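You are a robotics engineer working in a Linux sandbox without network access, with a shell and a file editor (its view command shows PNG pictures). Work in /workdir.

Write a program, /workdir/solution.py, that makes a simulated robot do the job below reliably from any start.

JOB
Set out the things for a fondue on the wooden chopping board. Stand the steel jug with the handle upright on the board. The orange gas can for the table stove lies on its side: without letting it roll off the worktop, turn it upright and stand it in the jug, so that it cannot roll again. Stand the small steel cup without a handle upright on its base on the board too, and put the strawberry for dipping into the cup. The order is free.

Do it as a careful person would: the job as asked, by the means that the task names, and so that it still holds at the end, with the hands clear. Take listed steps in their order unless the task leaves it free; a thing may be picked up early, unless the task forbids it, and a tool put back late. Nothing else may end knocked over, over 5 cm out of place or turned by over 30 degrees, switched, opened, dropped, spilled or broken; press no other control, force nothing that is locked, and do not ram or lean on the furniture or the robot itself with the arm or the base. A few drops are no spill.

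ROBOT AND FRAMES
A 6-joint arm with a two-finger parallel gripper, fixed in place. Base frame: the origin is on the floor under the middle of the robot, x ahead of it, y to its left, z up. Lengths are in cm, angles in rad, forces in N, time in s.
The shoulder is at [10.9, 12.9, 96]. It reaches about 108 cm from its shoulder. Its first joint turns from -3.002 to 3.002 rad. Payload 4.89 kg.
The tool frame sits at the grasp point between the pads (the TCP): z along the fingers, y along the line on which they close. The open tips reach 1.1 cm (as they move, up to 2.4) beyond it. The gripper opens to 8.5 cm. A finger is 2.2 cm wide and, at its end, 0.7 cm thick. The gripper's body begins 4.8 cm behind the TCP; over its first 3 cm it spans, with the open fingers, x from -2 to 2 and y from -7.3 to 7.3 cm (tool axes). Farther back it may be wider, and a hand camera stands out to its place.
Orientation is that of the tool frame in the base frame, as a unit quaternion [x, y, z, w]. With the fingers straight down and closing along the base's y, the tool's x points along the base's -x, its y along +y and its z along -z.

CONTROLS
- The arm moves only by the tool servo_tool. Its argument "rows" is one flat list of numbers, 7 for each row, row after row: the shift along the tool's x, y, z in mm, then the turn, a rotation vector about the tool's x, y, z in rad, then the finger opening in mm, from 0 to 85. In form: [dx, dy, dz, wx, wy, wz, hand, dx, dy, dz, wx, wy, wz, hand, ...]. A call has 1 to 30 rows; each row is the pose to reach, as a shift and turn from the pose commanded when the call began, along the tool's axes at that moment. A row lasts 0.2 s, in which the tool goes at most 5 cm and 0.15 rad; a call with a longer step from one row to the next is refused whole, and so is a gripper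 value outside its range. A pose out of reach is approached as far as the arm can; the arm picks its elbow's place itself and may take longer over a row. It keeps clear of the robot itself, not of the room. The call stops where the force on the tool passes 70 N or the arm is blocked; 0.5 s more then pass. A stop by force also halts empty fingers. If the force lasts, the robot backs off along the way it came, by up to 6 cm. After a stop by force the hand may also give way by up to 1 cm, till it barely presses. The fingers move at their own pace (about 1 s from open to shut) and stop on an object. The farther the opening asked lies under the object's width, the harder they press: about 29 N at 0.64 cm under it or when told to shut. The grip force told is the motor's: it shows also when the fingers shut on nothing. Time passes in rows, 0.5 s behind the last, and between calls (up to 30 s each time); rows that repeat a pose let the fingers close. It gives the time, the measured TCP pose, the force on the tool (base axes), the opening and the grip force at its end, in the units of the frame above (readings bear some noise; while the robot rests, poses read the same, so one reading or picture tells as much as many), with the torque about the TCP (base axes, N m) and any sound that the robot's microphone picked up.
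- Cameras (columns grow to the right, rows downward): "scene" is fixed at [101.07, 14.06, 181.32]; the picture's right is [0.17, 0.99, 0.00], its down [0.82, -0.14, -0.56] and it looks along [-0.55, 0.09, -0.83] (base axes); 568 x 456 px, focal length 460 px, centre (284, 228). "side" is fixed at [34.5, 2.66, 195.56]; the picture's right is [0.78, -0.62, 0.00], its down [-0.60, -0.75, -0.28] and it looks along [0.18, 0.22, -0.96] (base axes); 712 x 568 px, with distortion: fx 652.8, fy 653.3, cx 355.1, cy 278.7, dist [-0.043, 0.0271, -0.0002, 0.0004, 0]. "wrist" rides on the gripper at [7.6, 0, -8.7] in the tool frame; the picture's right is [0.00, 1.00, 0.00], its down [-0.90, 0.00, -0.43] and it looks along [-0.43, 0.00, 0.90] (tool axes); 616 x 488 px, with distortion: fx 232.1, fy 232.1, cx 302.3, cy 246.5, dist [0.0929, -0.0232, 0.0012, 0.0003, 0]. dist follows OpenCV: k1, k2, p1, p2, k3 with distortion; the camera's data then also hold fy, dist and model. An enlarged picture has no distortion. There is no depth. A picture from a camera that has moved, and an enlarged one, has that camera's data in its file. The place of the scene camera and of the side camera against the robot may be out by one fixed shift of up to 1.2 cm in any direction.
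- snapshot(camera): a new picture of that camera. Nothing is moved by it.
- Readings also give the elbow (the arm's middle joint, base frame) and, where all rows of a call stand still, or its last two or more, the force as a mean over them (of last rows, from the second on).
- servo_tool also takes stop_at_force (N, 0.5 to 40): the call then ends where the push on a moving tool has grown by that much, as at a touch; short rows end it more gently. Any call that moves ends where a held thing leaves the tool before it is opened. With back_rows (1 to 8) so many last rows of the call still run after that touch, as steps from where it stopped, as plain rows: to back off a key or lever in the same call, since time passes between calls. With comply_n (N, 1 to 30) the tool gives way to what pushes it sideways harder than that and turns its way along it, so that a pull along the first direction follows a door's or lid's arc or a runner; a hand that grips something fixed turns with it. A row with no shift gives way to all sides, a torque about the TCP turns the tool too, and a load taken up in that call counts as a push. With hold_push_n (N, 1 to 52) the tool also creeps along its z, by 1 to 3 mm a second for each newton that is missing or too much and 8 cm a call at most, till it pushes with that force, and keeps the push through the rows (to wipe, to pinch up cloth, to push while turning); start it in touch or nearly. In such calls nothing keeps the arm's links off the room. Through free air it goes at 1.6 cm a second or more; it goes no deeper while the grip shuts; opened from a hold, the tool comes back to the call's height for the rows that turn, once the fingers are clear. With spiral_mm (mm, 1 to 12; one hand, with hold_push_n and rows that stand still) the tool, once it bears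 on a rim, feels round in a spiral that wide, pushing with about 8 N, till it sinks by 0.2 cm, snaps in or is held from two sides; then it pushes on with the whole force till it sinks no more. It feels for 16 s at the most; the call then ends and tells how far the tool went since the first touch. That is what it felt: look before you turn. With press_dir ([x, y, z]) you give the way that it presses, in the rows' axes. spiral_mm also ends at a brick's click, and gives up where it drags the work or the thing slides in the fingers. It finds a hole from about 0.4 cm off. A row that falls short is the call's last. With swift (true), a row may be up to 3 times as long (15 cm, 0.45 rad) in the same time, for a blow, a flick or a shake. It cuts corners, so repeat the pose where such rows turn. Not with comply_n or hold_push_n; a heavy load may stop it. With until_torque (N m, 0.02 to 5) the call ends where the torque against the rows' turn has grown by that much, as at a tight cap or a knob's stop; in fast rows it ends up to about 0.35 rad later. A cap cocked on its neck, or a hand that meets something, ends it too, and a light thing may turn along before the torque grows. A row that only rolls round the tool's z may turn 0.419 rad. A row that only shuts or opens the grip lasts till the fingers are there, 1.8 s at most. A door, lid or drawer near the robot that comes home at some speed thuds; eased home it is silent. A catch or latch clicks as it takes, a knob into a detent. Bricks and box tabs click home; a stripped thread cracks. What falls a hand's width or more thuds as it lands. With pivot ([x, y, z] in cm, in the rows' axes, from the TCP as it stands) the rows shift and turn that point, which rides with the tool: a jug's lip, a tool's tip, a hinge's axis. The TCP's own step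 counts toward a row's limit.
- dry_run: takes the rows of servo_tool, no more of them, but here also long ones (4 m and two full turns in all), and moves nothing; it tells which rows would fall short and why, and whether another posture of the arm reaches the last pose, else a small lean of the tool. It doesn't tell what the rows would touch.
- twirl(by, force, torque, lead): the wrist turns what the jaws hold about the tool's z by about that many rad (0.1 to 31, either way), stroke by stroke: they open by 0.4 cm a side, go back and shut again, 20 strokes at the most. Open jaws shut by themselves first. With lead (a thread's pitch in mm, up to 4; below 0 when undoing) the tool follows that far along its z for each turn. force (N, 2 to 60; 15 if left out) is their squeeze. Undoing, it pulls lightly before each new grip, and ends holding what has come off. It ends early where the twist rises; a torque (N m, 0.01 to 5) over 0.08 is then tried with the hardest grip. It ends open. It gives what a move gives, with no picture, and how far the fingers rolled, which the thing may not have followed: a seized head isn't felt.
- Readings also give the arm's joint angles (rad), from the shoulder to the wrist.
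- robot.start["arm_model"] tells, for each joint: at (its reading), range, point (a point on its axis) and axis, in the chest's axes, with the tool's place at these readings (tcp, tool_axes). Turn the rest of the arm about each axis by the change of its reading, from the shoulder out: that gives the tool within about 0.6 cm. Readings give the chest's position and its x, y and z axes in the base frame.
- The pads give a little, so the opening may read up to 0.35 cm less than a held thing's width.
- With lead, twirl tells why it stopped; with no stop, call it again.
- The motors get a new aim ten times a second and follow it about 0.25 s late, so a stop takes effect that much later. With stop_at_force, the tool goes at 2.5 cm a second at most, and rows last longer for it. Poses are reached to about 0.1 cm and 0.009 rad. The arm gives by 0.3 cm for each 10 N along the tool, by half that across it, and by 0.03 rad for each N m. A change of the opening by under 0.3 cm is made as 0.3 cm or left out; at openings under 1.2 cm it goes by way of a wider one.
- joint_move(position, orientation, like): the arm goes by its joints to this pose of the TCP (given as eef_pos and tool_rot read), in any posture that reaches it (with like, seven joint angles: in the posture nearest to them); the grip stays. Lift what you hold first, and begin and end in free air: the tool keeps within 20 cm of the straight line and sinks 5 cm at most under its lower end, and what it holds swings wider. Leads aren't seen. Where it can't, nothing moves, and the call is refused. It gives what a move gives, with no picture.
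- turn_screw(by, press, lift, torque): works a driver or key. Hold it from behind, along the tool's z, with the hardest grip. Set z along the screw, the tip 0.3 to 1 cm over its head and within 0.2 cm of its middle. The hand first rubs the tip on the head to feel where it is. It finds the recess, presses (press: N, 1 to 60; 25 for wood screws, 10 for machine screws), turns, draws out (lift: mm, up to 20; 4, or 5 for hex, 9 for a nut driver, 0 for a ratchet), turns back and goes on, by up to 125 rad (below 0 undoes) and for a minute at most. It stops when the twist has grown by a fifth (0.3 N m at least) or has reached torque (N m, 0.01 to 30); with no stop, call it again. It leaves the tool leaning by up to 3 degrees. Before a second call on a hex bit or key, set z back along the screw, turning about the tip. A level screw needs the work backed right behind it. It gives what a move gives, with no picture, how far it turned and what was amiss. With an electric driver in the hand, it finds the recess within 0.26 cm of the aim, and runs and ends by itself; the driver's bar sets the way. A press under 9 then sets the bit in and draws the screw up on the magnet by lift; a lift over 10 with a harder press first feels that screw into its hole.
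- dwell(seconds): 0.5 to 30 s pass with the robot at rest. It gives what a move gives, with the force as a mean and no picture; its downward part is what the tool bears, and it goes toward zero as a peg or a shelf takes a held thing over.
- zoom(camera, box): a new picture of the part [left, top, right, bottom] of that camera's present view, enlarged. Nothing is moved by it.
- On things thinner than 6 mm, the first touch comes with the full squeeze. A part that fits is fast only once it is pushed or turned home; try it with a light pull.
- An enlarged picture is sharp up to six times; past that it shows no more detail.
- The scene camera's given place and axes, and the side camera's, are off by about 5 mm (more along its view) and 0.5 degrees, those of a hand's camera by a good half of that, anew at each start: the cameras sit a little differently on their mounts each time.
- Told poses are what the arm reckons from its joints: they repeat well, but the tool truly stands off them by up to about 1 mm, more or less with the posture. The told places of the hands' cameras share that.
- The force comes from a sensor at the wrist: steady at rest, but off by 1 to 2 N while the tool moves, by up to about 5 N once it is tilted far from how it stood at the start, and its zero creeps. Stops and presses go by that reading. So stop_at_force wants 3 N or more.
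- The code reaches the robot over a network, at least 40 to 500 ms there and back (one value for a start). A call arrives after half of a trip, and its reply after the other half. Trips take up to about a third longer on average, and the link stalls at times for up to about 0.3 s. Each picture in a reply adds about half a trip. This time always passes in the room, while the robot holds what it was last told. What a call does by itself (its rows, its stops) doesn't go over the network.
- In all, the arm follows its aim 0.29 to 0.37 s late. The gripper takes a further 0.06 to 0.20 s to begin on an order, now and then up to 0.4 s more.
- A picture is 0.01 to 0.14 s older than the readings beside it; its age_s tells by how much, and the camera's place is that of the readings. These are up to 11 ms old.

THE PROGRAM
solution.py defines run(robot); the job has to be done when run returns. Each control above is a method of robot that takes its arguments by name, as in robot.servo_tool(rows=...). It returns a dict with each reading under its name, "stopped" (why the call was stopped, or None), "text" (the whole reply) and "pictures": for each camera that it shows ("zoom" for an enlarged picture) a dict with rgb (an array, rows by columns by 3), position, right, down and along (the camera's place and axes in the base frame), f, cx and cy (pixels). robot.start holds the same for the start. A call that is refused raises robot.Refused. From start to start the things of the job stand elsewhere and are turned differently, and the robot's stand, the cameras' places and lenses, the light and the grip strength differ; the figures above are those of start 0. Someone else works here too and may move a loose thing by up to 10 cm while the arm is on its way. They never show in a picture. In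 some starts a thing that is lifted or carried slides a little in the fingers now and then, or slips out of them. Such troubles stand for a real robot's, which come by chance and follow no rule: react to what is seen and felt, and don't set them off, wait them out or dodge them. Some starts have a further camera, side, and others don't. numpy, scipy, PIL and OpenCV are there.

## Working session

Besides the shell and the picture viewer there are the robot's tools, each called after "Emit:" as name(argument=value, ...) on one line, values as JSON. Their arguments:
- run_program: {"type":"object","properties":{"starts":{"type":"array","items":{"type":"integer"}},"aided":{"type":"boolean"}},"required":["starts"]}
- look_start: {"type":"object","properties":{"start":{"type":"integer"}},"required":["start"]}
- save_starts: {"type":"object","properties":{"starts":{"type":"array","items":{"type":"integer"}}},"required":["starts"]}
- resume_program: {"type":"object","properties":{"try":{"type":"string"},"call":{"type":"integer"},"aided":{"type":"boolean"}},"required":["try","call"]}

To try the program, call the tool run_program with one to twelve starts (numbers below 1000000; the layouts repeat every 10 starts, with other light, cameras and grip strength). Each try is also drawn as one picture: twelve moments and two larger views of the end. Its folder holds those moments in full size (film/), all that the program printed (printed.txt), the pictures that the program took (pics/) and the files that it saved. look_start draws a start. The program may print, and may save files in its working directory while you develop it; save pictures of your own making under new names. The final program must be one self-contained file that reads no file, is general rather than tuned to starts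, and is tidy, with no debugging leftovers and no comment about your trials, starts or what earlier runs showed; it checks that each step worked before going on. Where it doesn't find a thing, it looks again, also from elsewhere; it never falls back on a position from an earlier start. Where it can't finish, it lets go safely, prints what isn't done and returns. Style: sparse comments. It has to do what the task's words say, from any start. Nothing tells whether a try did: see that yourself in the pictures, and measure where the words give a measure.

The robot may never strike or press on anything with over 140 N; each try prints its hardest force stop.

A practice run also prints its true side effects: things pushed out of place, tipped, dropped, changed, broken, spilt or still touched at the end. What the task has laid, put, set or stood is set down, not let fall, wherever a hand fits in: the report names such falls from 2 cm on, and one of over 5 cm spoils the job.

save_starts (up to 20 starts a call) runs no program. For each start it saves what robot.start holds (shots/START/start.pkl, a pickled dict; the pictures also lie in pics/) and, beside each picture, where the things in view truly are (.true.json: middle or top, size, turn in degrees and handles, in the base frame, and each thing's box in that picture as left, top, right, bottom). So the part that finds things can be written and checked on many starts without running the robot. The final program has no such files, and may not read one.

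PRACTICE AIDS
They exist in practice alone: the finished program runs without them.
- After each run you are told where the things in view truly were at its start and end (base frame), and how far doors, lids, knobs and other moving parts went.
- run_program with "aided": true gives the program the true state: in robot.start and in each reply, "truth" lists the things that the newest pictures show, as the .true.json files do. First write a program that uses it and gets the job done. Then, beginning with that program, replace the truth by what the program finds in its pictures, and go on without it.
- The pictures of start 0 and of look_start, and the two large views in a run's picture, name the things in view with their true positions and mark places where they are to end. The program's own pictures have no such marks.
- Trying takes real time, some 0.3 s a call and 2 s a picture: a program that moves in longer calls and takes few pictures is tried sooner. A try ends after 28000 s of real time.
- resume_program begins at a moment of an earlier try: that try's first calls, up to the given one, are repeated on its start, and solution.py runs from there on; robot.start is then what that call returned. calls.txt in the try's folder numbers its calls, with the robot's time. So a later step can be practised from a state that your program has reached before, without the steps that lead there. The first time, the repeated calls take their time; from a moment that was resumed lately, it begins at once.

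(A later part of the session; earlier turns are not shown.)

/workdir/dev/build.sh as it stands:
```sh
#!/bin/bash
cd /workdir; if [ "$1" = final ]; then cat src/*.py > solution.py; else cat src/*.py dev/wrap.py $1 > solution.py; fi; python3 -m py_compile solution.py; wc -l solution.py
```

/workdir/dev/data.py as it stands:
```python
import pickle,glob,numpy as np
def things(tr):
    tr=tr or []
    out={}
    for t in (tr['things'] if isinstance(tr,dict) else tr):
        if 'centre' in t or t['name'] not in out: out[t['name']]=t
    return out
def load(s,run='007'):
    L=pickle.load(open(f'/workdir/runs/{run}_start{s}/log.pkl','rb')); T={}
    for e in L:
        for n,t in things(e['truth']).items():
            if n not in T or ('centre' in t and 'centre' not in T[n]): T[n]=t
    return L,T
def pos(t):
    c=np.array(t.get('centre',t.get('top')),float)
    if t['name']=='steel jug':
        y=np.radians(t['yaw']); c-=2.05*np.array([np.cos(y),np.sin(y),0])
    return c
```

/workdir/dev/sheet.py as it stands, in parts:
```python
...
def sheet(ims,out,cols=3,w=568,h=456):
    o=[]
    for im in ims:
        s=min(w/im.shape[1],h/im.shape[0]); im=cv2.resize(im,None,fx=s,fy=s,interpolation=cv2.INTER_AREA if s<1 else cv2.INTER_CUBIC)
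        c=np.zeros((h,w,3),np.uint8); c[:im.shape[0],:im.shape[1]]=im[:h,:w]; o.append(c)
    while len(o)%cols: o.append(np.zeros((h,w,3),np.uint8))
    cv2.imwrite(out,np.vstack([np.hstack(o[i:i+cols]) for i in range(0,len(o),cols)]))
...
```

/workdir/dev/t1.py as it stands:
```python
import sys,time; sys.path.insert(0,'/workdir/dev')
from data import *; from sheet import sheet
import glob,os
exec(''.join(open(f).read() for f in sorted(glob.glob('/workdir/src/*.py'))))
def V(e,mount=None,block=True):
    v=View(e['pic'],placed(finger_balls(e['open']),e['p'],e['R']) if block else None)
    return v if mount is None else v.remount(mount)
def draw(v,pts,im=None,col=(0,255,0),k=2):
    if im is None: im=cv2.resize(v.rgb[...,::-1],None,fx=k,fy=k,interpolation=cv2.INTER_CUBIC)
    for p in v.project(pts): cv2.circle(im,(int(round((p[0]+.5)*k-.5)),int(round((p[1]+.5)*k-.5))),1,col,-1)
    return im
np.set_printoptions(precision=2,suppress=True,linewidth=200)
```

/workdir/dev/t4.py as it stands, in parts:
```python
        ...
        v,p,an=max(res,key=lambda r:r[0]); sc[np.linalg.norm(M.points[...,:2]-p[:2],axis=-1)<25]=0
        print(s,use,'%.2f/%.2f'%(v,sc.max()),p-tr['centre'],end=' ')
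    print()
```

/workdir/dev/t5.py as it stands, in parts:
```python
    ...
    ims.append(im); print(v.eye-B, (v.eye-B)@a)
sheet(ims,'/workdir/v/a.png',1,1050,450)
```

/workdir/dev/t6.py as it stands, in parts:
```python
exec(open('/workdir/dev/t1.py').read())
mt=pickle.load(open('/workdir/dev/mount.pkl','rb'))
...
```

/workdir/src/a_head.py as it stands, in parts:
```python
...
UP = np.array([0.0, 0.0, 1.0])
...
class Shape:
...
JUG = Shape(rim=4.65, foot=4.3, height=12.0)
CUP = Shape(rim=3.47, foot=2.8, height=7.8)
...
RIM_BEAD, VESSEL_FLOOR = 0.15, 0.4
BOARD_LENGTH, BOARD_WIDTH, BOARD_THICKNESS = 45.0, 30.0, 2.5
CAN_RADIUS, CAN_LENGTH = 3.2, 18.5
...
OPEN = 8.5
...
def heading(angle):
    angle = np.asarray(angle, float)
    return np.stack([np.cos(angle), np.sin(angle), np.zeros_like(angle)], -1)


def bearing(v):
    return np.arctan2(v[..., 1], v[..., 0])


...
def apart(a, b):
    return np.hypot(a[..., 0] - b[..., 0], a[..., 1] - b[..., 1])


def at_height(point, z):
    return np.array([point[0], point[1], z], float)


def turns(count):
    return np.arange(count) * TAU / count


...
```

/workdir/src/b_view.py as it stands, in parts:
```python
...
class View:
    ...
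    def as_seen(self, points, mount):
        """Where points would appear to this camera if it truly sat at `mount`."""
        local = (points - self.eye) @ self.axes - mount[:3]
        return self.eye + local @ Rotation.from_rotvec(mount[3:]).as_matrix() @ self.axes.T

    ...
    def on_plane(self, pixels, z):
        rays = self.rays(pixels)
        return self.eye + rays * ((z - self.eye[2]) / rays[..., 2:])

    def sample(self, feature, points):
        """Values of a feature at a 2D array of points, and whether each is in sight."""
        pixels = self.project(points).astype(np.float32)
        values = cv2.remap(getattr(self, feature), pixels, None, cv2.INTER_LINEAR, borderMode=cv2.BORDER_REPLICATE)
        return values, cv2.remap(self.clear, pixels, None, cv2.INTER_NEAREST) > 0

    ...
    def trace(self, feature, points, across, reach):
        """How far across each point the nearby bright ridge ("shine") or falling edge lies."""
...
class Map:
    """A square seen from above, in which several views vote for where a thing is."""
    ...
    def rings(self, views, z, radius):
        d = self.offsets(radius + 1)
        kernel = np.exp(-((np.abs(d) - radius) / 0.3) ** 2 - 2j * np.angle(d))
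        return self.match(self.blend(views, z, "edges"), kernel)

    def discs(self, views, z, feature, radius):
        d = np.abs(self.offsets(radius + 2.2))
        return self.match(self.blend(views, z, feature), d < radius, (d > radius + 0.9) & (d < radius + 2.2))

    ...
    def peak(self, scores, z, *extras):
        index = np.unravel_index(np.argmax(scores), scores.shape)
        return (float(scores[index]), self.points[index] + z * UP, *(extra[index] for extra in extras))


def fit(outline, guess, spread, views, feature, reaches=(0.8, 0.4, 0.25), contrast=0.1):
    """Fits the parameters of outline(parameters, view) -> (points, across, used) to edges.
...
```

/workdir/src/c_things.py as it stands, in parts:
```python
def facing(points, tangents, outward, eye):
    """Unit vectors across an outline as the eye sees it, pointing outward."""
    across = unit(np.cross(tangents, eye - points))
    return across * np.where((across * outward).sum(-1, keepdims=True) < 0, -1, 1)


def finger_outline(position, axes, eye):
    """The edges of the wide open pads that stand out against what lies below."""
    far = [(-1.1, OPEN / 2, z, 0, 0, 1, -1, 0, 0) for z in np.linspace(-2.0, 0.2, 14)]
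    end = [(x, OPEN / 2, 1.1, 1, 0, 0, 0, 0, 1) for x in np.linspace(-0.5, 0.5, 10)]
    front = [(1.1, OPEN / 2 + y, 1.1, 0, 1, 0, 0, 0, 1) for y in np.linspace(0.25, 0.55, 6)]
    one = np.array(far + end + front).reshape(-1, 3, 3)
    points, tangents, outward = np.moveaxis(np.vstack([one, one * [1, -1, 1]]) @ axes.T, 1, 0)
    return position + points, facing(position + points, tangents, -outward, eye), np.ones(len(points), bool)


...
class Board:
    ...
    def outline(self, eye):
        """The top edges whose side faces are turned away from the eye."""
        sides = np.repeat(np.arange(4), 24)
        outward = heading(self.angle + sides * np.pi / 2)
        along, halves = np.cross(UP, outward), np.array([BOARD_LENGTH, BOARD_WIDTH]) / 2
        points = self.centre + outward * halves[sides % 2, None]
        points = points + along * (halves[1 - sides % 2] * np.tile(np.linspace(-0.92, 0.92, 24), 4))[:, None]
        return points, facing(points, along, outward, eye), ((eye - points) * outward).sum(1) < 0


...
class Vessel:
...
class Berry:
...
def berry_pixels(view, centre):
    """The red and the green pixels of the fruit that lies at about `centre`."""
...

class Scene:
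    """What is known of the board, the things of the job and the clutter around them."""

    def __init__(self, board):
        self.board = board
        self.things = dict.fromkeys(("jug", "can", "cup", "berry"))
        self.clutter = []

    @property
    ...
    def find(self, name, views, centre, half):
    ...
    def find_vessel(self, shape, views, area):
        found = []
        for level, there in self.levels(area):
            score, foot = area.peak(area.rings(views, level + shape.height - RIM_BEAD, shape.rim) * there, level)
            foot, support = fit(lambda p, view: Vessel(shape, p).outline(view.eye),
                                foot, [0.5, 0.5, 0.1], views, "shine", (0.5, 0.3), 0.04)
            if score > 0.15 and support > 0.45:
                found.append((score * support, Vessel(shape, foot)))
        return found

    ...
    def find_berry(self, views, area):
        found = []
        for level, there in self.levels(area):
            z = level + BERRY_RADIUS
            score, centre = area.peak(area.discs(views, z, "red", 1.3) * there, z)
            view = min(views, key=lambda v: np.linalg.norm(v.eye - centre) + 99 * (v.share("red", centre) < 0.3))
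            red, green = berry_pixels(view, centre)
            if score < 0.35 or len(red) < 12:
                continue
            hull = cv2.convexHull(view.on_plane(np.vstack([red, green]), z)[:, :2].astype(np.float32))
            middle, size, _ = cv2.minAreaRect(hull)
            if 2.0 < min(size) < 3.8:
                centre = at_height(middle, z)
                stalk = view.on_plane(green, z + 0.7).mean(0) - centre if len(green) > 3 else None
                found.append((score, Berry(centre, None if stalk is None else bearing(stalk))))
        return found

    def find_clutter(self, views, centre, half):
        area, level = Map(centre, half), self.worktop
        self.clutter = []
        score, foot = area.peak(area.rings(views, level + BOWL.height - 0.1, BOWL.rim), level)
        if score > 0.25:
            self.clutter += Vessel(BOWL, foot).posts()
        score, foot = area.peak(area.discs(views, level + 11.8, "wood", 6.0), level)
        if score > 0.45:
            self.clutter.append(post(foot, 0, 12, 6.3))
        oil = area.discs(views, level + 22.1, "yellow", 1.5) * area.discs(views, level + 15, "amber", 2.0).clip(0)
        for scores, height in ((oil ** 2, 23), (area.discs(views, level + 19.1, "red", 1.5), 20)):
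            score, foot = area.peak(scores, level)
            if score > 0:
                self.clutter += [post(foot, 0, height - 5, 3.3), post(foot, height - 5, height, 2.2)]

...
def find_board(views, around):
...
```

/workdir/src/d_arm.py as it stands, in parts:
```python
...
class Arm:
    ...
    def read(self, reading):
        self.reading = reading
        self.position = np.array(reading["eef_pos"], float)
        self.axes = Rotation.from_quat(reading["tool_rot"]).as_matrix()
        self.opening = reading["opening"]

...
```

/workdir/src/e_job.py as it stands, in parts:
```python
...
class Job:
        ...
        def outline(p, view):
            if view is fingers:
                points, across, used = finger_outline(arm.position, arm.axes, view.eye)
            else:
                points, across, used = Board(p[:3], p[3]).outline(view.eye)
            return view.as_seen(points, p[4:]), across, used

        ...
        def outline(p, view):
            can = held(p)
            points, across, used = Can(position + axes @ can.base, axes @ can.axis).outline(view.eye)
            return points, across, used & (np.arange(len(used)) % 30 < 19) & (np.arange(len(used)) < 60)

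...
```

```bash
cd /workdir; cut -c1-400 runs/011_start0/log.txt | grep -v travel
```

```text
  #1 servo_tool 12  t 3.2 [39.64, 37.03, 134.98] op 8.52 0.0 F [0.4, -0.5, -0.3]  
  #2 snapshot pic 0
     fit warmth [37.42, 32.69, 92.4, 2.49] 1.0
  #3 servo_tool 3  t 5.2 [34.41, 36.12, 134.41] op 8.52 0.0 F [0.6, 0.0, 0.4]  
  #4 servo_tool 2  t 6.3 [34.45, 36.21, 134.42] op 8.52 0.1 F [0.1, -0.1, 0.3]  
  #5 snapshot pic 1
  #6 servo_tool 7  t 8.5 [46.26, 22.14, 134.31] op 8.52 0.2 F [0.0, 0.2, -0.3]  
  #7 servo_tool 2  t 9.7 [46.4, 22.24, 134.44] op 8.52 0.0 F [0.2, 0.1, -0.1]  
  #8 snapshot pic 2
  #9 servo_tool 7  t 12.0 [51.67, 4.49, 134.4] op 8.52 0.1 F [0.1, 0.2, 0.2]  
  #10 servo_tool 2  t 13.1 [51.82, 4.63, 134.41] op 8.52 0.0 F [0.1, -0.2, 0.1]  
  #11 snapshot pic 3
  #12 servo_tool 7  t 15.4 [73.62, 6.75, 134.45] op 8.52 0.0 F [1.3, 0.8, -0.7]  
  #13 servo_tool 2  t 16.5 [73.75, 6.73, 134.42] op 8.52 0.1 F [1.1, 0.5, -0.5]  
  #14 snapshot pic 4
  #15 servo_tool 9  t 19.2 [65.55, 32.82, 134.42] op 8.52 0.1 F [1.5, 0.4, -0.8]  
  #16 servo_tool 2  t 20.3 [65.65, 32.7, 134.4] op 8.52 0.1 F [1.0, 0.9, -0.7]  
  #17 snapshot pic 5
  #18 servo_tool 9  t 23.0 [47.9, 53.51, 134.36] op 8.52 0.1 F [1.1, 0.4, -0.5]  
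  #19 servo_tool 2  t 24.1 [48.04, 53.49, 134.37] op 8.52 0.0 F [1.0, 0.5, -0.5]  
  #20 snapshot pic 6
> take_stock
     fit shine [69.9, 28.34, 90.15] 0.87
     fit shine [29.29, 44.76, 92.39] 0.08
     fit redness [47.67, 56.45, 93.35, 2.36, -0.0] 0.8
     fit redness [49.27, 54.84, 93.37, 5.5, 0.0] 0.98
     fit redness [-0.27, 54.32, 0.0, 0.0] 0.0
     fit redness [20.15, 39.7, 95.61, 0.93, -0.0] 0.23
     fit redness [19.7, 37.74, 95.6, 4.18, 0.0] 0.12
     fit shine [76.7, 8.16, 90.01] 0.81
     fit shine [43.73, 12.32, 92.4] 0.0
< take_stock ({'jug': Vessel(shape=Shape(rim=4.65, foot=4.3, height=12.0), foot=array([69.9 , 28.34, 90.15]), handle=np.float64(0.7853981633974482)), 'can': Can(base=array([42.73, 61.38, 93.34]), axis=array([ 0.71, -0.71,  0.  ])), 'cup': Vessel(shape=Shape(rim=3.47, foot=2.8, height=7.8), foot=array([76.7 ,  8.16, 90.01]), handle=None), 'berry': Berry(centre=array([66.07,  3.27, 91.3 ]), leaves=N
> calibrate
  #21 servo_tool 13  t 31.4 [32.74, 27.67, 100.38] op 8.52 0.1 F [0.5, 0.1, 0.4]  
  #22 servo_tool 2  t 32.5 [32.65, 27.58, 100.39] op 8.52 0.0 F [0.3, 0.0, 0.1]  
  #23 snapshot pic 7
     fit warmth [37.1, 32.86, 92.59, 2.5, 0.5, 0.35, -0.08, 0.01, -0.0, -0.0] 0.96
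< calibrate (Board(centre=array([37.1 , 32.86, 92.59]), angle=np.float64(2.49615413497803)), array([ 0.5 ,  0.35, -0.08]), array([ 0.34, -0.1 , -0.21]))
> take_stock
     fit shine [69.7, 28.67, 90.39] 0.89
     fit shine [29.23, 45.19, 92.58] 0.08
     fit redness [47.36, 56.64, 93.53, 2.36, -0.0] 0.82
     fit redness [48.97, 55.04, 93.53, 5.5, 0.01] 0.99
     fit redness [-0.85, 54.46, 0.0, 0.0] 0.0
     fit redness [19.87, 39.91, 95.79, 0.93, 0.0] 0.23
     fit redness [18.75, 38.43, 95.79, 4.07, -0.0] 0.18
     fit shine [76.54, 8.54, 90.22] 0.83
     fit shine [43.65, 12.71, 92.59] 0.0
< take_stock ({'jug': Vessel(shape=Shape(rim=4.65, foot=4.3, height=12.0), foot=array([69.7 , 28.67, 90.39]), handle=np.float64(0.7853981633974482)), 'can': Can(base=array([42.42, 61.57, 93.48]), axis=array([ 0.71, -0.71,  0.01])), 'cup': Vessel(shape=Shape(rim=3.47, foot=2.8, height=7.8), foot=array([76.54,  8.54, 90.22]), handle=None), 'berry': Berry(centre=array([65.97,  3.58, 91.49]), leaves=N
  #24 servo_tool 15  t 40.1 [39.85, 35.75, 118.53] op 8.52 0.0 F [-0.1, -0.3, -0.2]  
  #25 servo_tool 2  t 41.2 [39.85, 35.76, 118.66] op 8.52 0.0 F [-0.1, -0.1, -0.5]  
  #26 snapshot pic 8
  #27 servo_tool 25  t 47.1 [39.88, 35.78, 118.58] op 8.52 0.1 F [0.3, -0.3, -0.1]  
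  #28 servo_tool 3  t 48.4 [39.87, 35.77, 118.58] op 8.52 0.0 F [0.3, -0.1, -0.3]  
  #29 snapshot pic 9
  #30 servo_tool 15  t 52.3 [32.07, 27.54, 116.02] op 8.52 0.1 F [1.8, 1.4, -1.4]  
  #31 snapshot pic 10
  #32 servo_tool 17  t 56.6 [29.85, 46.63, 113.99] op 8.52 0.1 F [1.3, 0.4, 0.1]  
  #33 servo_tool 2  t 57.7 [29.96, 46.52, 114.1] op 8.52 0.1 F [1.1, 1.1, -0.1]  
  #34 snapshot pic 11
  #35 servo_tool 25  t 63.6 [49.61, 28.04, 114.01] op 8.52 0.1 F [-2.3, -0.4, 0.9]  
  #36 servo_tool 3  t 65.0 [51.18, 26.45, 114.13] op 8.52 0.1 F [-2.3, 0.0, 0.6]  
  #37 servo_tool 2  t 66.1 [51.17, 26.42, 114.04] op 8.52 0.0 F [-1.9, 0.1, 0.2]  
  #38 snapshot pic 12
```

Emit:
run_program(starts=[1,2,4,6,7,8,9], aided=true)

```text
start 1: the program ran to its end; ended at 99 s after 58 calls; force stops 0; side effects: none; picture: runs/012_start1/film.png
truly, at the start (base frame, cm): steel jug middle [83.1, 21.7, 96.5], turned 45.0 degrees; chopping board top [39.7, 31.2, 92.9], turned -38.0 degrees; butane cartridge middle [61.0, 46.5, 93.7], turned 45.0 degrees; jug top [81.7, 20.2, 90.9], turned 45.0 degrees; steel cup middle [67.2, 10.4, 94.4], turned 33.0 degrees; strawberry middle [83.8, 2.6, 91.5], turned -90.0 degrees
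truly, at the end (base frame, cm): steel jug middle [83.1, 21.7, 96.5], turned 45.0 degrees; chopping board top [39.7, 31.2, 92.9], turned -38.0 degrees; butane cartridge middle [61.0, 46.5, 93.7], turned 45.0 degrees; jug top [81.7, 20.2, 90.9], turned 45.0 degrees; steel cup middle [67.2, 10.4, 94.4], turned 33.0 degrees; strawberry middle [83.8, 2.6, 91.5], turned -90.0 degrees; chopping board middle [39.7, 31.2, 91.7], turned -38.0 degrees; sesame oil bottle middle [77.4, 41.4, 102.0], turned -106.0 degrees; soy sauce bottle middle [88.0, 39.3, 100.5], turned -100.0 degrees; steel mixing bowl middle [64.7, 59.8, 94.3], turned -45.0 degrees
truly, parts that move: top island spatula drawer slides from 0 (shut) to 610 (open) mm: 0 at the start, 0 to 0 on the way, 0 at the end
Not done: the jug is not on the board.
Not done: the gas can is not standing in the jug.
Not done: the cup is not on the board.
Not done: the strawberry is not in the cup.

start 2: the program ran to its end; ended at 108 s after 55 calls; force stops 0; side effects: none; picture: runs/012_start2/film.png
truly, at the start (base frame, cm): steel jug middle [58.6, 46.9, 96.5], turned 80.0 degrees; chopping board top [28.2, 38.4, 92.9], turned -50.0 degrees; butane cartridge middle [49.5, 65.0, 93.7], turned 45.0 degrees; jug top [58.3, 44.8, 90.9], turned 80.0 degrees; steel cup middle [73.7, 16.3, 94.4], turned 73.0 degrees; strawberry middle [55.1, 25.1, 91.5], turned -73.0 degrees; chopping board middle [28.2, 38.4, 91.7], turned -50.0 degrees
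truly, at the end (base frame, cm): steel jug middle [58.6, 46.9, 96.5], turned 80.0 degrees; chopping board top [28.2, 38.4, 92.9], turned -50.0 degrees; butane cartridge middle [49.5, 65.0, 93.7], turned 45.0 degrees; jug top [58.3, 44.8, 90.9], turned 80.0 degrees; steel cup middle [73.7, 16.3, 94.4], turned 73.0 degrees; strawberry middle [55.1, 25.1, 91.5], turned -73.0 degrees; chopping board middle [28.2, 38.4, 91.7], turned -50.0 degrees; sesame oil bottle middle [66.0, 59.9, 102.0], turned -106.0 degrees; soy sauce bottle middle [76.6, 57.8, 100.5], turned -100.0 degrees
Not done: the jug is not on the board.
Not done: the gas can is not standing in the jug.
Not done: the cup is not on the board.
Not done: the strawberry is not in the cup.

start 4: the program ran to its end; ended at 63 s after 39 calls; force stops 0; side effects: none; picture: runs/012_start4/film.png
truly, at the start (base frame, cm): steel jug middle [71.6, 21.6, 96.5], turned 141.0 degrees; chopping board top [33.0, 36.4, 92.9], turned -33.0 degrees; butane cartridge middle [52.9, 54.6, 93.7], turned 45.0 degrees; jug top [73.2, 20.3, 90.9], turned 141.0 degrees; steel cup middle [66.4, 8.6, 94.4], turned 126.0 degrees; strawberry middle [50.1, -2.8, 91.5], turned -125.0 degrees; chopping board middle [33.0, 36.4, 91.7], turned -33.0 degrees; sesame oil bottle middle [69.3, 49.5, 102.0], turned -106.0 degrees
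truly, at the end (base frame, cm): steel jug middle [71.6, 21.6, 96.5], turned 141.0 degrees; chopping board top [33.0, 36.4, 92.9], turned -33.0 degrees; butane cartridge middle [52.9, 54.6, 93.7], turned 45.0 degrees; jug top [73.2, 20.3, 90.9], turned 141.0 degrees; steel cup middle [66.4, 8.6, 94.4], turned 126.0 degrees; strawberry middle [50.1, -2.8, 91.5], turned -125.0 degrees; chopping board middle [33.0, 36.4, 91.7], turned -33.0 degrees; sesame oil bottle middle [69.3, 49.5, 102.0], turned -106.0 degrees; soy sauce bottle middle [80.0, 47.3, 100.5], turned -100.0 degrees; steel mixing bowl middle [56.6, 67.8, 94.3], turned -45.0 degrees
truly, parts that move: top island spatula drawer slides from 0 (shut) to 610 (open) mm: 0 at the start, 0 to 0 on the way, 0 at the end
Not done: the jug is not on the board.
Not done: the gas can is not standing in the jug.
Not done: the cup is not on the board.
Not done: the strawberry is not in the cup.

start 6: the program ran to its end; ended at 66 s after 37 calls; force stops 0; side effects: none; picture: runs/012_start6/film.png
truly, at the start (base frame, cm): steel jug middle [89.5, 29.4, 96.5], turned 45.0 degrees; chopping board top [44.9, 37.1, 92.9], turned -18.0 degrees; butane cartridge middle [67.4, 54.3, 93.7], turned 45.0 degrees; jug top [88.0, 27.9, 90.9], turned 45.0 degrees; steel cup middle [88.7, 8.3, 94.4], turned 59.0 degrees; strawberry middle [67.7, 7.1, 91.5], turned -89.0 degrees
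truly, at the end (base frame, cm): steel jug middle [89.5, 29.4, 96.5], turned 45.0 degrees; chopping board top [44.9, 37.1, 92.9], turned -18.0 degrees; butane cartridge middle [67.4, 54.3, 93.7], turned 45.0 degrees; jug top [88.0, 27.9, 90.9], turned 45.0 degrees; steel cup middle [88.7, 8.3, 94.4], turned 59.0 degrees; strawberry middle [67.7, 7.1, 91.5], turned -89.0 degrees; chopping board middle [44.9, 37.1, 91.7], turned -18.0 degrees; sesame oil bottle middle [83.8, 49.1, 102.0], turned -106.0 degrees; soy sauce bottle middle [94.4, 47.0, 100.5], turned -100.0 degrees; steel mixing bowl middle [71.1, 67.5, 94.3], turned -45.0 degrees
Not done: the jug is not on the board.
Not done: the gas can is not standing in the jug.
Not done: the cup is not on the board.
Not done: the strawberry is not in the cup.

start 7: the program ran to its end; ended at 96 s after 56 calls; force stops 0; side effects: none; picture: runs/012_start7/film.png
truly, at the start (base frame, cm): steel jug middle [83.4, 10.7, 96.5], turned -144.0 degrees; chopping board top [40.9, 36.5, 92.9], turned 136.0 degrees; butane cartridge middle [50.1, 56.1, 93.7], turned 45.0 degrees; jug top [85.1, 12.0, 90.9], turned -144.0 degrees; steel cup middle [67.0, 11.6, 94.4], turned -37.0 degrees; strawberry middle [50.7, 9.6, 91.5], turned 131.0 degrees; chopping board middle [40.9, 36.5, 91.7], turned 136.0 degrees; sesame oil bottle middle [66.5, 51.0, 102.0], turned -106.0 degrees
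truly, at the end (base frame, cm): steel jug middle [83.4, 10.7, 96.5], turned -144.0 degrees; chopping board top [40.9, 36.5, 92.9], turned 136.0 degrees; butane cartridge middle [50.1, 56.1, 93.7], turned 45.0 degrees; steel cup middle [67.0, 11.6, 94.4], turned -37.0 degrees; strawberry middle [50.7, 9.6, 91.5], turned 131.0 degrees; chopping board middle [40.9, 36.5, 91.7], turned 136.0 degrees; sesame oil bottle middle [66.5, 51.0, 102.0], turned -106.0 degrees; soy sauce bottle middle [77.1, 48.9, 100.5], turned -100.0 degrees; sea salt canister middle [89.2, 31.2, 96.5], turned -106.0 degrees; steel mixing bowl middle [53.8, 69.4, 94.3], turned -45.0 degrees
truly, parts that move: top island spatula drawer slides from 0 (shut) to 610 (open) mm: 0 at the start, 0 to 0 on the way, 0 at the end
Not done: the jug is not on the board.
Not done: the gas can is not standing in the jug.
Not done: the cup is not on the board.
Not done: the strawberry is not in the cup.

start 8: the program ran to its end; ended at 67 s after 38 calls; force stops 0; side effects: none; picture: runs/012_start8/film.png
truly, at the start (base frame, cm): steel jug middle [63.8, 29.8, 96.5], turned 45.0 degrees; chopping board top [30.1, 33.0, 92.9], turned -37.0 degrees; butane cartridge middle [41.6, 54.7, 93.7], turned 45.0 degrees; jug top [62.3, 28.4, 90.9], turned 45.0 degrees; steel cup middle [67.2, 13.6, 94.4], turned -10.0 degrees; strawberry middle [53.1, -5.4, 91.5], turned 46.0 degrees; chopping board middle [30.1, 33.0, 91.7], turned -37.0 degrees; sesame oil bottle middle [58.1, 49.6, 102.0], turned -106.0 degrees; steel mixing bowl middle [45.3, 68.0, 94.3], turned -45.0 degrees
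truly, at the end (base frame, cm): steel jug middle [63.8, 29.8, 96.5], turned 45.0 degrees; chopping board top [30.1, 33.0, 92.9], turned -37.0 degrees; butane cartridge middle [41.6, 54.7, 93.7], turned 45.0 degrees; jug top [62.3, 28.4, 90.9], turned 45.0 degrees; steel cup middle [67.2, 13.6, 94.4], turned -10.0 degrees; strawberry middle [53.1, -5.4, 91.5], turned 46.0 degrees; chopping board middle [30.1, 33.0, 91.7], turned -37.0 degrees; sesame oil bottle middle [58.1, 49.6, 102.0], turned -106.0 degrees; soy sauce bottle middle [68.7, 47.4, 100.5], turned -100.0 degrees; sea salt canister middle [80.7, 29.8, 96.5], turned -106.0 degrees; steel mixing bowl middle [45.3, 68.0, 94.3], turned -45.0 degrees
Not done: the jug is not on the board.
Not done: the gas can is not standing in the jug.
Not done: the cup is not on the board.
Not done: the strawberry is not in the cup.

start 9: the program ran to its end; ended at 77 s after 40 calls; force stops 0; side effects: none; picture: runs/012_start9/film.png
truly, at the start (base frame, cm): steel jug middle [88.5, 16.0, 96.5], turned -26.0 degrees; chopping board top [40.8, 34.7, 92.9], turned -22.0 degrees; butane cartridge middle [61.5, 60.5, 93.7], turned 45.0 degrees; jug top [86.7, 16.9, 90.9], turned -26.0 degrees; steel cup middle [67.7, 4.9, 94.4], turned -47.0 degrees; strawberry middle [78.9, -7.2, 91.5], turned -70.0 degrees; chopping board middle [40.8, 34.7, 91.7], turned -22.0 degrees
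truly, at the end (base frame, cm): steel jug middle [88.5, 16.0, 96.5], turned -26.0 degrees; chopping board top [40.8, 34.7, 92.9], turned -22.0 degrees; butane cartridge middle [61.5, 60.5, 93.7], turned 45.0 degrees; jug top [86.7, 16.9, 90.9], turned -26.0 degrees; steel cup middle [67.7, 4.9, 94.4], turned -47.0 degrees; strawberry middle [78.9, -7.2, 91.5], turned -70.0 degrees; chopping board middle [40.8, 34.7, 91.7], turned -22.0 degrees; sesame oil bottle middle [78.0, 55.4, 102.0], turned -106.0 degrees
Not done: the jug is not on the board.
Not done: the gas can is not standing in the jug.
Not done: the cup is not on the board.
Not done: the strawberry is not in the cup.
```

```bash
cd /workdir; cat >> dev/data.py <<'E'
def load2(d):
    import cv2
    L=pickle.load(open(glob.glob(f'/workdir/runs/{d}')[0]+'/log.pkl','rb')); T={}
    for e in L:
        e['pic']['rgb']=cv2.imdecode(e['pic']['rgb'],1)
        for n,t in things(e['truth']).items():
            if n not in T or ('centre' in t and 'centre' not in T[n]): T[n]=t
    return L,T
E
cat > dev/t7.py <<'E'
exec(open('/workdir/dev/t1.py').read())
BEV=float(sys.argv[1])
def bo(p,eye):
    b=Board(p[:3],p[3]); pts,ac,u=b.outline(eye)
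    out=heading(b.angle+np.repeat(np.arange(4),24)*np.pi/2)
    return pts-BEV*(out+UP)+BEV*ac,ac,u
ims=[]; out={}
for d in sorted(glob.glob('/workdir/runs/01[12]_*')):
    d=os.path.basename(d); L,T=load2(d); vs=[V(e) for e in L]; b=find_board(vs[:1],at_height(vs[0].eye,93))
    def ol(p,v):
        pts,ac,u=bo(p,v.eye); return v.as_seen(pts,p[4:]),ac,u
    q,sup=fit(ol,[*b.centre,b.angle,0,0,0,0,0,0],[2,2,3,.1,1,1,1,.01,.01,.01],vs,'warmth',(1.5,.7,.4,.3))
    tr=np.r_[T['chopping board']['centre'][:2],92.95]
    S=Scene(Board(q[:3],q[3])); vs=[V(e,q[4:]) for e in L]; o=[]
    for n,tn in (('jug','steel jug'),('cup','steel cup'),('can','butane cartridge')):
        t=S.find(n,vs[1:7],(55,30),55); o.append(t.centre-pos(T[tn]))
    print(d,len(L),q[:3]-tr,q[4:7],np.degrees(q[7:]),'%.2f'%sup,*o)
    e=L[7]; v=V(e,q[4:],False); pts,ac,u=finger_outline(e['p'],e['R'],v.eye)
    gap,st,seen,px=v.trace('warmth',pts,ac,.4); out[d]=(q,gap)
    im=draw(v,pts,k=5); ims+=[im[1350:1950,780:1280],im[1350:1950,1750:2250]]
G=np.array([g for q,g in out.values()]); print(G.mean(0)[:30]); print(G.mean(0)[30:]); print(G.std(0))
sheet(ims[:8],'/workdir/v/a.png',4,420,500); pickle.dump(out,open('/workdir/dev/m2.pkl','wb'))
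E
python3 dev/t7.py 0.3
```

```text
011_start0 13 [ 0.05 -0.02  0.  ] [ 0.47  0.36 -0.22] [ 0.39 -0.08 -0.2 ] 0.99 [ 0.01 -0.06  0.13] [-0.05  0.01  0.03] [-0.01  0.01  0.08]
012_start1 19 [-0.03 -0.01  0.06] [ 0.29 -0.02  0.56] [ 0.26 -0.09  0.3 ] 1.00 [0.06 0.02 0.14] [0.02 0.06 0.05] [-0.06  0.04  0.16]
012_start2 18 [ 0.04 -0.12  0.07] [-0.14  0.04  0.24] [-0.17  0.13  0.07] 1.00 [ 0.   -0.12  0.18] [-0.07 -0.12  0.04] [ 0.02 -0.08  0.14]
012_start4 12 [ 0.    0.06 -0.03] [-0.1   0.4  -0.47] [-0.02  0.3   0.01] 0.99 [-0.02  0.03  0.05] [-0.01 -0.09 -0.07] [0.02 0.   0.03]
012_start6 13 [-0.03  0.1   0.16] [-0.16  0.06 -0.02] [ 0.25 -0.07 -0.12] 1.00 [-0.11  0.13  0.17] [0.01 0.12 0.12] [-0.24 -0.02  0.3 ]Traceback (most recent call last):
  File "/workdir/dev/t7.py", line 16, in <module>
    t=S.find(n,vs[1:7],(55,30),55); o.append(t.centre-pos(T[tn]))
                                             ^^^^^^^^
AttributeError: 'NoneType' object has no attribute 'centre'
```

View /workdir/v/a.png

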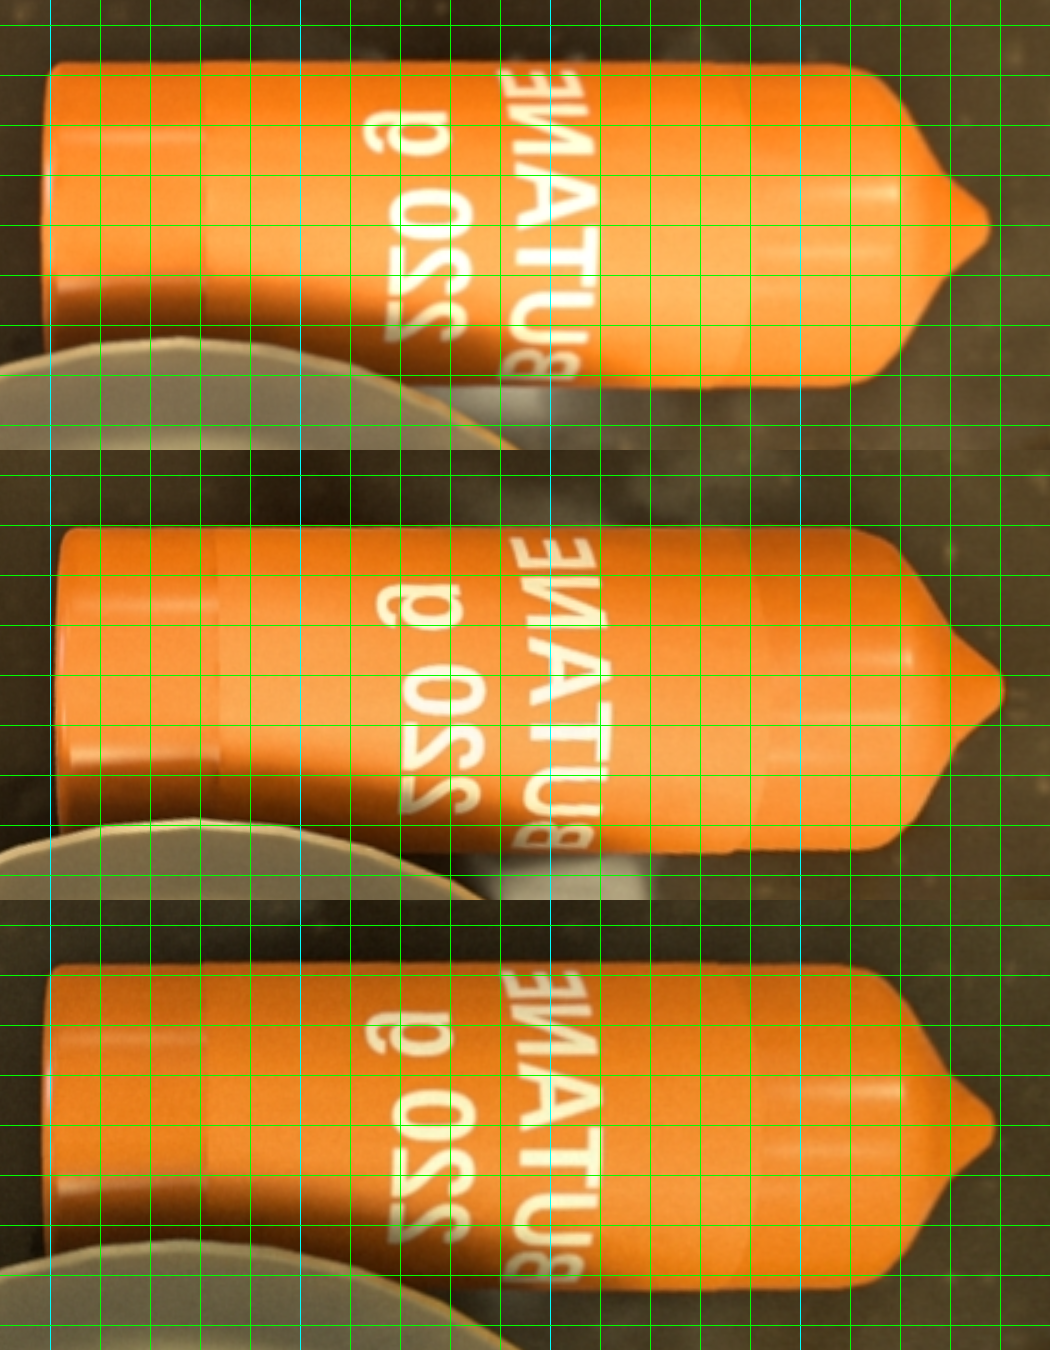

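```bash
cd /workdir; for s in 1 2 7; do grep -A11 -m1 "> take_stock" runs/012_start$s/log.txt | cut -c1-100 | grep fit; grep -m1 "< take_stock" runs/012_start$s/log.txt | grep -o "'[a-z]*': None"; done
sed -i "s|o.append(t.centre-pos(T\[tn\]))|o.append(t and t.centre-pos(T[tn]))|; s|e=L\[7\]|e=min(L,key=lambda e:e['p'][2])|" dev/t7.py; python3 dev/t7.py 0.4
```

```text
     fit shine [81.92, 20.03, 91.05] 0.66
     fit shine [16.18, 37.38, 93.36] 0.12
     fit redness [59.49, 47.85, 94.25, 2.38, 0.0] 0.64
     fit redness [60.97, 46.36, 94.31, 5.51, 0.0] 0.86
     fit redness [5.45, 67.08, 0.0, 0.0] 0.0
     fit shine [67.32, 10.24, 90.97] 0.4
     fit shine [16.24, 34.46, 93.36] 0.12
'cup': None
     fit shine [58.0, 44.57, 90.87] 0.86
     fit shine [11.13, 46.64, 93.0] 0.0
     fit redness [47.7, 66.29, 93.92, 2.36, -0.0] 0.79
     fit redness [49.31, 64.67, 93.96, 5.5, 0.01] 1.0
     fit redness [-13.87, 48.14, 0.0, 0.0] 0.0
     fit redness [13.16, 48.57, 96.2, 0.7, -0.0] 0.25
     fit redness [12.26, 47.81, 96.2, 3.84, -0.0] 0.18
     fit shine [73.36, 16.13, 90.6] 0.71
     fit shine [10.63, 49.39, 93.0] 0.0
'berry': None
     fit shine [84.85, 11.71, 90.37] 0.76
     fit shine [33.6, 48.65, 92.73] 0.04
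     fit redness [48.28, 57.28, 93.6, 2.37, -0.0] 0.81
     fit redness [49.88, 55.71, 93.62, 5.5, 0.01] 0.99
     fit redness [-0.32, 53.83, 0.0, 0.0] 0.0
     fit redness [24.09, 35.85, 95.92, 2.37, -0.0] 0.29
     fit redness [24.6, 35.34, 95.93, 5.51, -0.0] 0.29
     fit shine [66.75, 11.22, 90.28] 0.36
     fit shine [21.18, 39.33, 92.73] 0.0
'cup': None
011_start0 13 [ 0.05 -0.02  0.06] [ 0.47  0.36 -0.2 ] [ 0.39 -0.08 -0.21] 0.99 [ 0.   -0.05  0.13] [-0.06  0.02  0.05] [-0.01  0.    0.08]
012_start1 19 [-0.03 -0.01  0.11] [ 0.29 -0.03  0.57] [ 0.27 -0.09  0.29] 1.00 [0.05 0.02 0.15] [0.01 0.06 0.08] [-0.07  0.03  0.16]
012_start2 18 [ 0.04 -0.12  0.12] [-0.14  0.04  0.26] [-0.17  0.14  0.07] 1.00 [-0.   -0.12  0.18] [-0.08 -0.11  0.06] [ 0.02 -0.1   0.15]
012_start4 12 [0.   0.06 0.03] [-0.1   0.4  -0.46] [-0.02  0.3   0.01] 0.99 [-0.02  0.03  0.06] [-0.03 -0.06 -0.02] [ 0.02 -0.01  0.04]
012_start6 13 [-0.03  0.1   0.22] [-0.16  0.06 -0.  ] [ 0.25 -0.06 -0.12] 1.00 [-0.13  0.13  0.17] [-0.02  0.12  0.15] [-0.25 -0.03  0.32]
012_start7 19 [-0.01 -0.06  0.15] [-0.13  0.24  0.04] [-0.26  0.26 -0.05] 1.00 [0.05 0.02 0.19] None [ 0.01 -0.08  0.19]
012_start8 12 [-0.07  0.04  0.1 ] [ 0.03  0.08 -0.01] [ 0.21 -0.19  0.  ] 1.00 [-0.13  0.1   0.15] [-0.14  0.09  0.06] [-0.06  0.    0.18]
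012_start9 13 [0.06 0.13 0.15] [-0.15 -0.04  0.13] [ 0.08 -0.   -0.33] 1.00 [0.07 0.07 0.19] [-0.06  0.13  0.12] [0.09 0.13 0.19]
[0.01 0.01 0.02 0.02 0.02 0.02 0.02 0.02 0.02 0.02 0.02 0.02 0.02 0.02 0.03 0.03 0.03 0.03 0.03 0.03 0.03 0.03 0.03 0.03 0.21 0.22 0.21 0.21 0.21 0.21]
[0.04 0.04 0.04 0.04 0.04 0.04 0.04 0.04 0.04 0.04 0.04 0.04 0.04 0.04 0.06 0.06 0.05 0.05 0.05 0.05 0.05 0.05 0.05 0.05 0.22 0.23 0.23 0.23 0.23 0.22]
[0.02 0.02 0.02 0.02 0.02 0.02 0.02 0.02 0.02 0.02 0.02 0.02 0.02 0.03 0.03 0.03 0.03 0.03 0.03 0.04 0.04 0.04 0.03 0.03 0.03 0.03 0.03 0.03 0.04 0.04 0.05 0.05 0.05 0.05 0.05 0.05 0.05 0.05 0.05
 0.05 0.05 0.05 0.05 0.05 0.03 0.03 0.03 0.03 0.03 0.03 0.03 0.03 0.03 0.03 0.05 0.05 0.05 0.04 0.04 0.05]
```

```bash
cd /workdir; python3 - <<'E'
p='/workdir/src/c_things.py'; s=open(p).read()
s=s.replace("front = [(1.1, OPEN / 2 + y, 1.1,","front = [(0.93, OPEN / 2 + y, 0.99,")
s=s.replace("""        points = self.centre + outward * halves[sides % 2, None]
        points = points + along * (halves[1 - sides % 2] * np.tile(np.linspace(-0.92, 0.92, 24), 4))[:, None]
        return points, facing(points, along, outward, eye), ((eye - points) * outward).sum(1) < 0
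""","""        points = self.centre + outward * (halves[sides % 2, None] - BOARD_BEVEL) - BOARD_BEVEL * UP
        points = points + along * (halves[1 - sides % 2] * np.tile(np.linspace(-0.92, 0.92, 24), 4))[:, None]
        across = facing(points, along, outward, eye)
        return points + BOARD_BEVEL * across, across, ((eye - points) * outward).sum(1) < 0
""")
open(p,'w').write(s)
p='/workdir/src/a_head.py'; s=open(p).read()
s=s.replace("BOARD_LENGTH, BOARD_WIDTH, BOARD_THICKNESS = 45.0, 30.0, 2.5","BOARD_LENGTH, BOARD_WIDTH, BOARD_THICKNESS, BOARD_BEVEL = 45.0, 30.0, 2.5, 0.4")
open(p,'w').write(s)
E
cat > dev/t8.py <<'E'
exec(open('/workdir/dev/t1.py').read())
m2=pickle.load(open('/workdir/dev/m2.pkl','rb')); out={}
for d in sorted(m2):
    L,T=load2(d); vs=[V(e) for e in L[1:7]]; b=find_board([V(L[0])],at_height(L[0]['p'],93)); e=min(L,key=lambda e:e['p'][2]); fv=V(e,None,False)
    def outline(p, view):
        pts,ac,u=finger_outline(e['p'],e['R'],view.eye) if view is fv else Board(p[:3], p[3]).outline(view.eye)
        return view.as_seen(pts,p[4:]),ac,u
    q,sup=fit(outline,[*b.centre,b.angle,*np.zeros(6)],[2,2,2,.1,.8,.8,.8,.01,.01,.01],vs+[fv],'warmth',(1.,.7,.4,.25))
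    tr=np.r_[T['chopping board']['centre'][:2],92.95]; out[d]=q
    S=Scene(Board(q[:3],q[3])); vs=[V(x,q[4:]) for x in L[1:7]]; o=[]
    M=Map((55,30),55)
    for sh,tn in ((JUG,'steel jug'),(CUP,'steel cup')):
        sc=M.rings(vs,S.worktop+sh.height-.15,sh.rim)
        for k in range(2):
            v,f=M.peak(sc,S.worktop); f,su=fit(lambda p,view:Vessel(sh,p).outline(view.eye),f,[.5,.5,.1],vs,'shine',(.5,.3),.04)
            o.append('%.2f/%.2f'%(v,su)+(str(f+UP*sh.height/2-pos(T[tn])) if k==0 else '')); sc[apart(M.points,f)<4]=0
    print(d,q[:3]-tr,q[4:7]-m2[d][0][4:7],np.degrees(q[7:]-m2[d][0][7:]),'%.2f'%sup,*o)
    z=S.worktop+1.4; v,c=M.peak(M.discs(vs,z,'red',1.3),z); print('    berry %.2f'%v,c-pos(T['strawberry']),S.find('berry',vs,(55,30),55))
pickle.dump(out,open('/workdir/dev/m3.pkl','wb'))
E
python3 dev/t8.py
```

```text
011_start0 [0.08 0.05 0.  ] [0.03 0.04 0.08] [ 0.01 -0.01 -0.01] 1.00 0.73/0.89[0.08 0.01 0.05] 0.27/0.00 0.61/0.82[ 0.01  0.06 -0.02] 0.30/0.08
    berry 0.88 [0.1  0.15 0.35] Berry(centre=array([65.87,  3.59, 91.85]), leaves=np.float64(-2.2557138681947517))
012_start1 [-0.02  0.01  0.07] [ 0.02 -0.01  0.11] [ 0.02  0.   -0.01] 1.00 0.73/0.90[0.09 0.05 0.04] 0.29/0.00 0.64/0.55[ 0.05  0.09 -0.  ] 0.27/0.00
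    berry 0.78 [0.2  0.15 0.42] Berry(centre=array([83.67,  2.69, 91.92]), leaves=np.float64(-2.9241354635810604))
012_start2 [ 0.03 -0.11  0.08] [0.04 0.09 0.11] [ 0.13 -0.01 -0.03] 1.00 0.76/0.87[ 0.01 -0.06  0.08] 0.29/0.03 0.60/0.78[-0.05 -0.08 -0.01] 0.31/0.09
    berry 0.83 [0.15 0.15 0.43] None
012_start4 [ 0.04  0.07 -0.06] [-0.02 -0.02  0.13] [ 0.02 -0.01  0.02] 1.00 0.69/0.90[ 0.02  0.03 -0.08] 0.28/0.00 0.59/0.59[ 0.   -0.06 -0.14] 0.28/0.06
    berry 0.78 [0.15 0.05 0.29] Berry(centre=array([49.99, -2.62, 91.79]), leaves=np.float64(2.704423982807326))
012_start6 [-0.08  0.02  0.11] [ 0.   -0.01  0.18] [ 0.14 -0.01 -0.  ] 1.00 0.71/0.93[-0.15  0.11 -0.02] 0.29/0.00 0.53/0.71[-0.09  0.11  0.  ] 0.27/0.00
    berry 0.84 [-0.2   0.15  0.46] Berry(centre=array([67.46,  7.09, 91.96]), leaves=np.float64(-2.902523107893766))
012_start7 [-0.05 -0.05  0.08] [0.05 0.04 0.16] [ 0.11  0.01 -0.04] 1.00 0.64/0.87[0.06 0.09 0.07] 0.30/0.00 0.65/0.44[0.03 0.05 0.07] 0.32/0.12
    berry 0.84 [ 0.05 -0.1   0.43] Berry(centre=array([50.74,  9.43, 91.93]), leaves=None)
012_start8 [-0.06  0.11  0.05] [ 0.04 -0.03  0.12] [-0.03  0.01 -0.  ] 1.00 0.74/0.86[-0.1   0.17  0.02] 0.26/0.08 0.64/0.77[-0.1   0.15 -0.04] 0.31/0.16
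    berry 0.80 [-0.1  0.4  0.4] Berry(centre=array([52.98, -5.07, 91.9 ]), leaves=None)
012_start9 [0.01 0.06 0.11] [-0.07 -0.05  0.07] [0.06 0.05 0.03] 1.00 0.69/0.96[0.02 0.03 0.09] 0.31/0.08 0.65/0.64[-0.1   0.1   0.07] 0.33/0.06
    berry 0.86 [-0.15  0.45  0.46] Berry(centre=array([78.5 , -7.11, 91.96]), leaves=np.float64(-2.6596456074774926))
```

```bash
cd /workdir; python3 - <<'E'
p='/workdir/src/c_things.py'; s=open(p).read()
s=s.replace("""            if score > 0.15 and support > 0.45:
                found.append((score * support, Vessel(shape, foot)))""","""            if support > 0.3 and score + support > 0.75:
                found.append((score + support, Vessel(shape, foot)))""")
i=s.index("            view = min(views, key=lambda v: np.linalg.norm(v.eye - centre)"); j=s.index("    def find_clutter")
s=s[:i]+'''            for view in sorted(views, key=lambda v: np.linalg.norm(v.eye - centre)) if score > 0.35 else ():
                berry = measure_berry(view, centre)
                if berry is not None:
                    found.append((score, berry))
                    break
        return found

'''+s[j:]
s=s.replace('''class Scene:''','''def measure_berry(view, centre):
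    red, green = berry_pixels(view, centre)
    if len(red) < 12 or not view.sample("red", centre + heading(turns(8))[None])[1].all():
        return None
    points = view.on_plane(np.vstack([red, green]), centre[2])
    middle, size, _ = cv2.minAreaRect(points[:, :2].astype(np.float32))
    if not 2.0 < min(size) < 3.8:
        return None
    centre = at_height(middle, centre[2])
    return Berry(centre, bearing(view.on_plane(green, centre[2] + 0.7).mean(0) - centre) if len(green) > 3 else None)


class Scene:''')
open(p,'w').write(s)
E
dev/build.sh
cat > dev/show.sh <<'E'
#!/bin/bash
# compact log
grep -v "^< travel None\|^> take_stock\|^> sight\|^> holds" /workdir/runs/$1/log.txt | sed -e 's/Vessel(shape=Shape([^)]*), //g; s/np.float64//g; s/array//g; s/\([0-9]\.[0-9][0-9]\)[0-9]*/\1/g; s/servo_tool/sv/; s/  */ /g' | cut -c1-${2:-220}
E
chmod +x dev/show.sh
```

```text
1325 solution.py
```

Emit:
run_program(starts=[20,22], aided=true)

```text
start 20: the program ran to its end; ended at 978 s after 627 calls; force stops 0; side effects: none; picture: runs/013_start20/film.png
truly, at the start (base frame, cm): steel jug middle [71.0, 30.0, 96.5], turned 45.0 degrees; chopping board top [37.1, 32.8, 92.9], turned -37.0 degrees; butane cartridge middle [48.9, 54.9, 93.7], turned 45.0 degrees; jug top [69.6, 28.6, 90.9], turned 45.0 degrees; steel cup middle [76.4, 8.5, 94.4], turned 56.0 degrees; strawberry middle [65.9, 3.6, 91.5], turned -56.0 degrees; chopping board middle [37.1, 32.8, 91.7], turned -37.0 degrees; sesame oil bottle middle [65.3, 49.8, 102.0], turned -106.0 degrees; steel mixing bowl middle [52.6, 68.2, 94.3], turned -45.0 degrees
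truly, at the end (base frame, cm): steel jug middle [30.5, 37.8, 99.0], turned 131.0 degrees; chopping board top [37.1, 32.8, 92.9], turned -37.0 degrees; butane cartridge middle [48.8, 54.7, 93.7], turned 46.0 degrees; jug top [31.9, 36.2, 93.4], turned 131.0 degrees; steel cup middle [44.9, 26.7, 96.9], turned 56.0 degrees; strawberry middle [45.3, 26.9, 94.4], turned -51.0 degrees
Trying again: the arm fell short of a pose.
Trying again: the arm fell short of a pose.
Trying again: the fingers did not get around the can.
Trying again: the fingers did not get around the can.
Trying again: the fingers did not get around the can.
Trying again: the fingers did not get around the can.
Not done: the gas can is not standing in the jug.
Not done: the cup is not on the board.
Not done: the strawberry is not in the cup.

start 22: the program ran to its end; ended at 978 s after 556 calls; force stops 0; side effects: none; picture: runs/013_start22/film.png
truly, at the start (base frame, cm): steel jug middle [58.6, 46.9, 96.5], turned 80.0 degrees; chopping board top [28.2, 38.4, 92.9], turned -50.0 degrees; butane cartridge middle [49.5, 65.0, 93.7], turned 45.0 degrees; jug top [58.3, 44.8, 90.9], turned 80.0 degrees; steel cup middle [73.7, 16.3, 94.4], turned 73.0 degrees; strawberry middle [55.1, 25.1, 91.5], turned -73.0 degrees; chopping board middle [28.2, 38.4, 91.7], turned -50.0 degrees
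truly, at the end (base frame, cm): steel jug middle [22.9, 44.8, 99.0], turned 137.0 degrees; chopping board top [28.2, 38.4, 92.9], turned -50.0 degrees; butane cartridge middle [50.1, 65.5, 93.7], turned 46.0 degrees; jug top [24.4, 43.4, 93.4], turned 137.0 degrees; steel cup middle [34.6, 30.8, 96.9], turned 74.0 degrees; strawberry middle [34.7, 30.5, 94.4], turned -72.0 degrees
Trying again: the arm fell short of a pose.
Trying again: the arm fell short of a pose.
Trying again: the arm fell short of a pose.
Trying again: the arm fell short of a pose.
Trying again: the arm fell short of a pose.
Trying again: the arm fell short of a pose.
Not done: the gas can is not standing in the jug.
```

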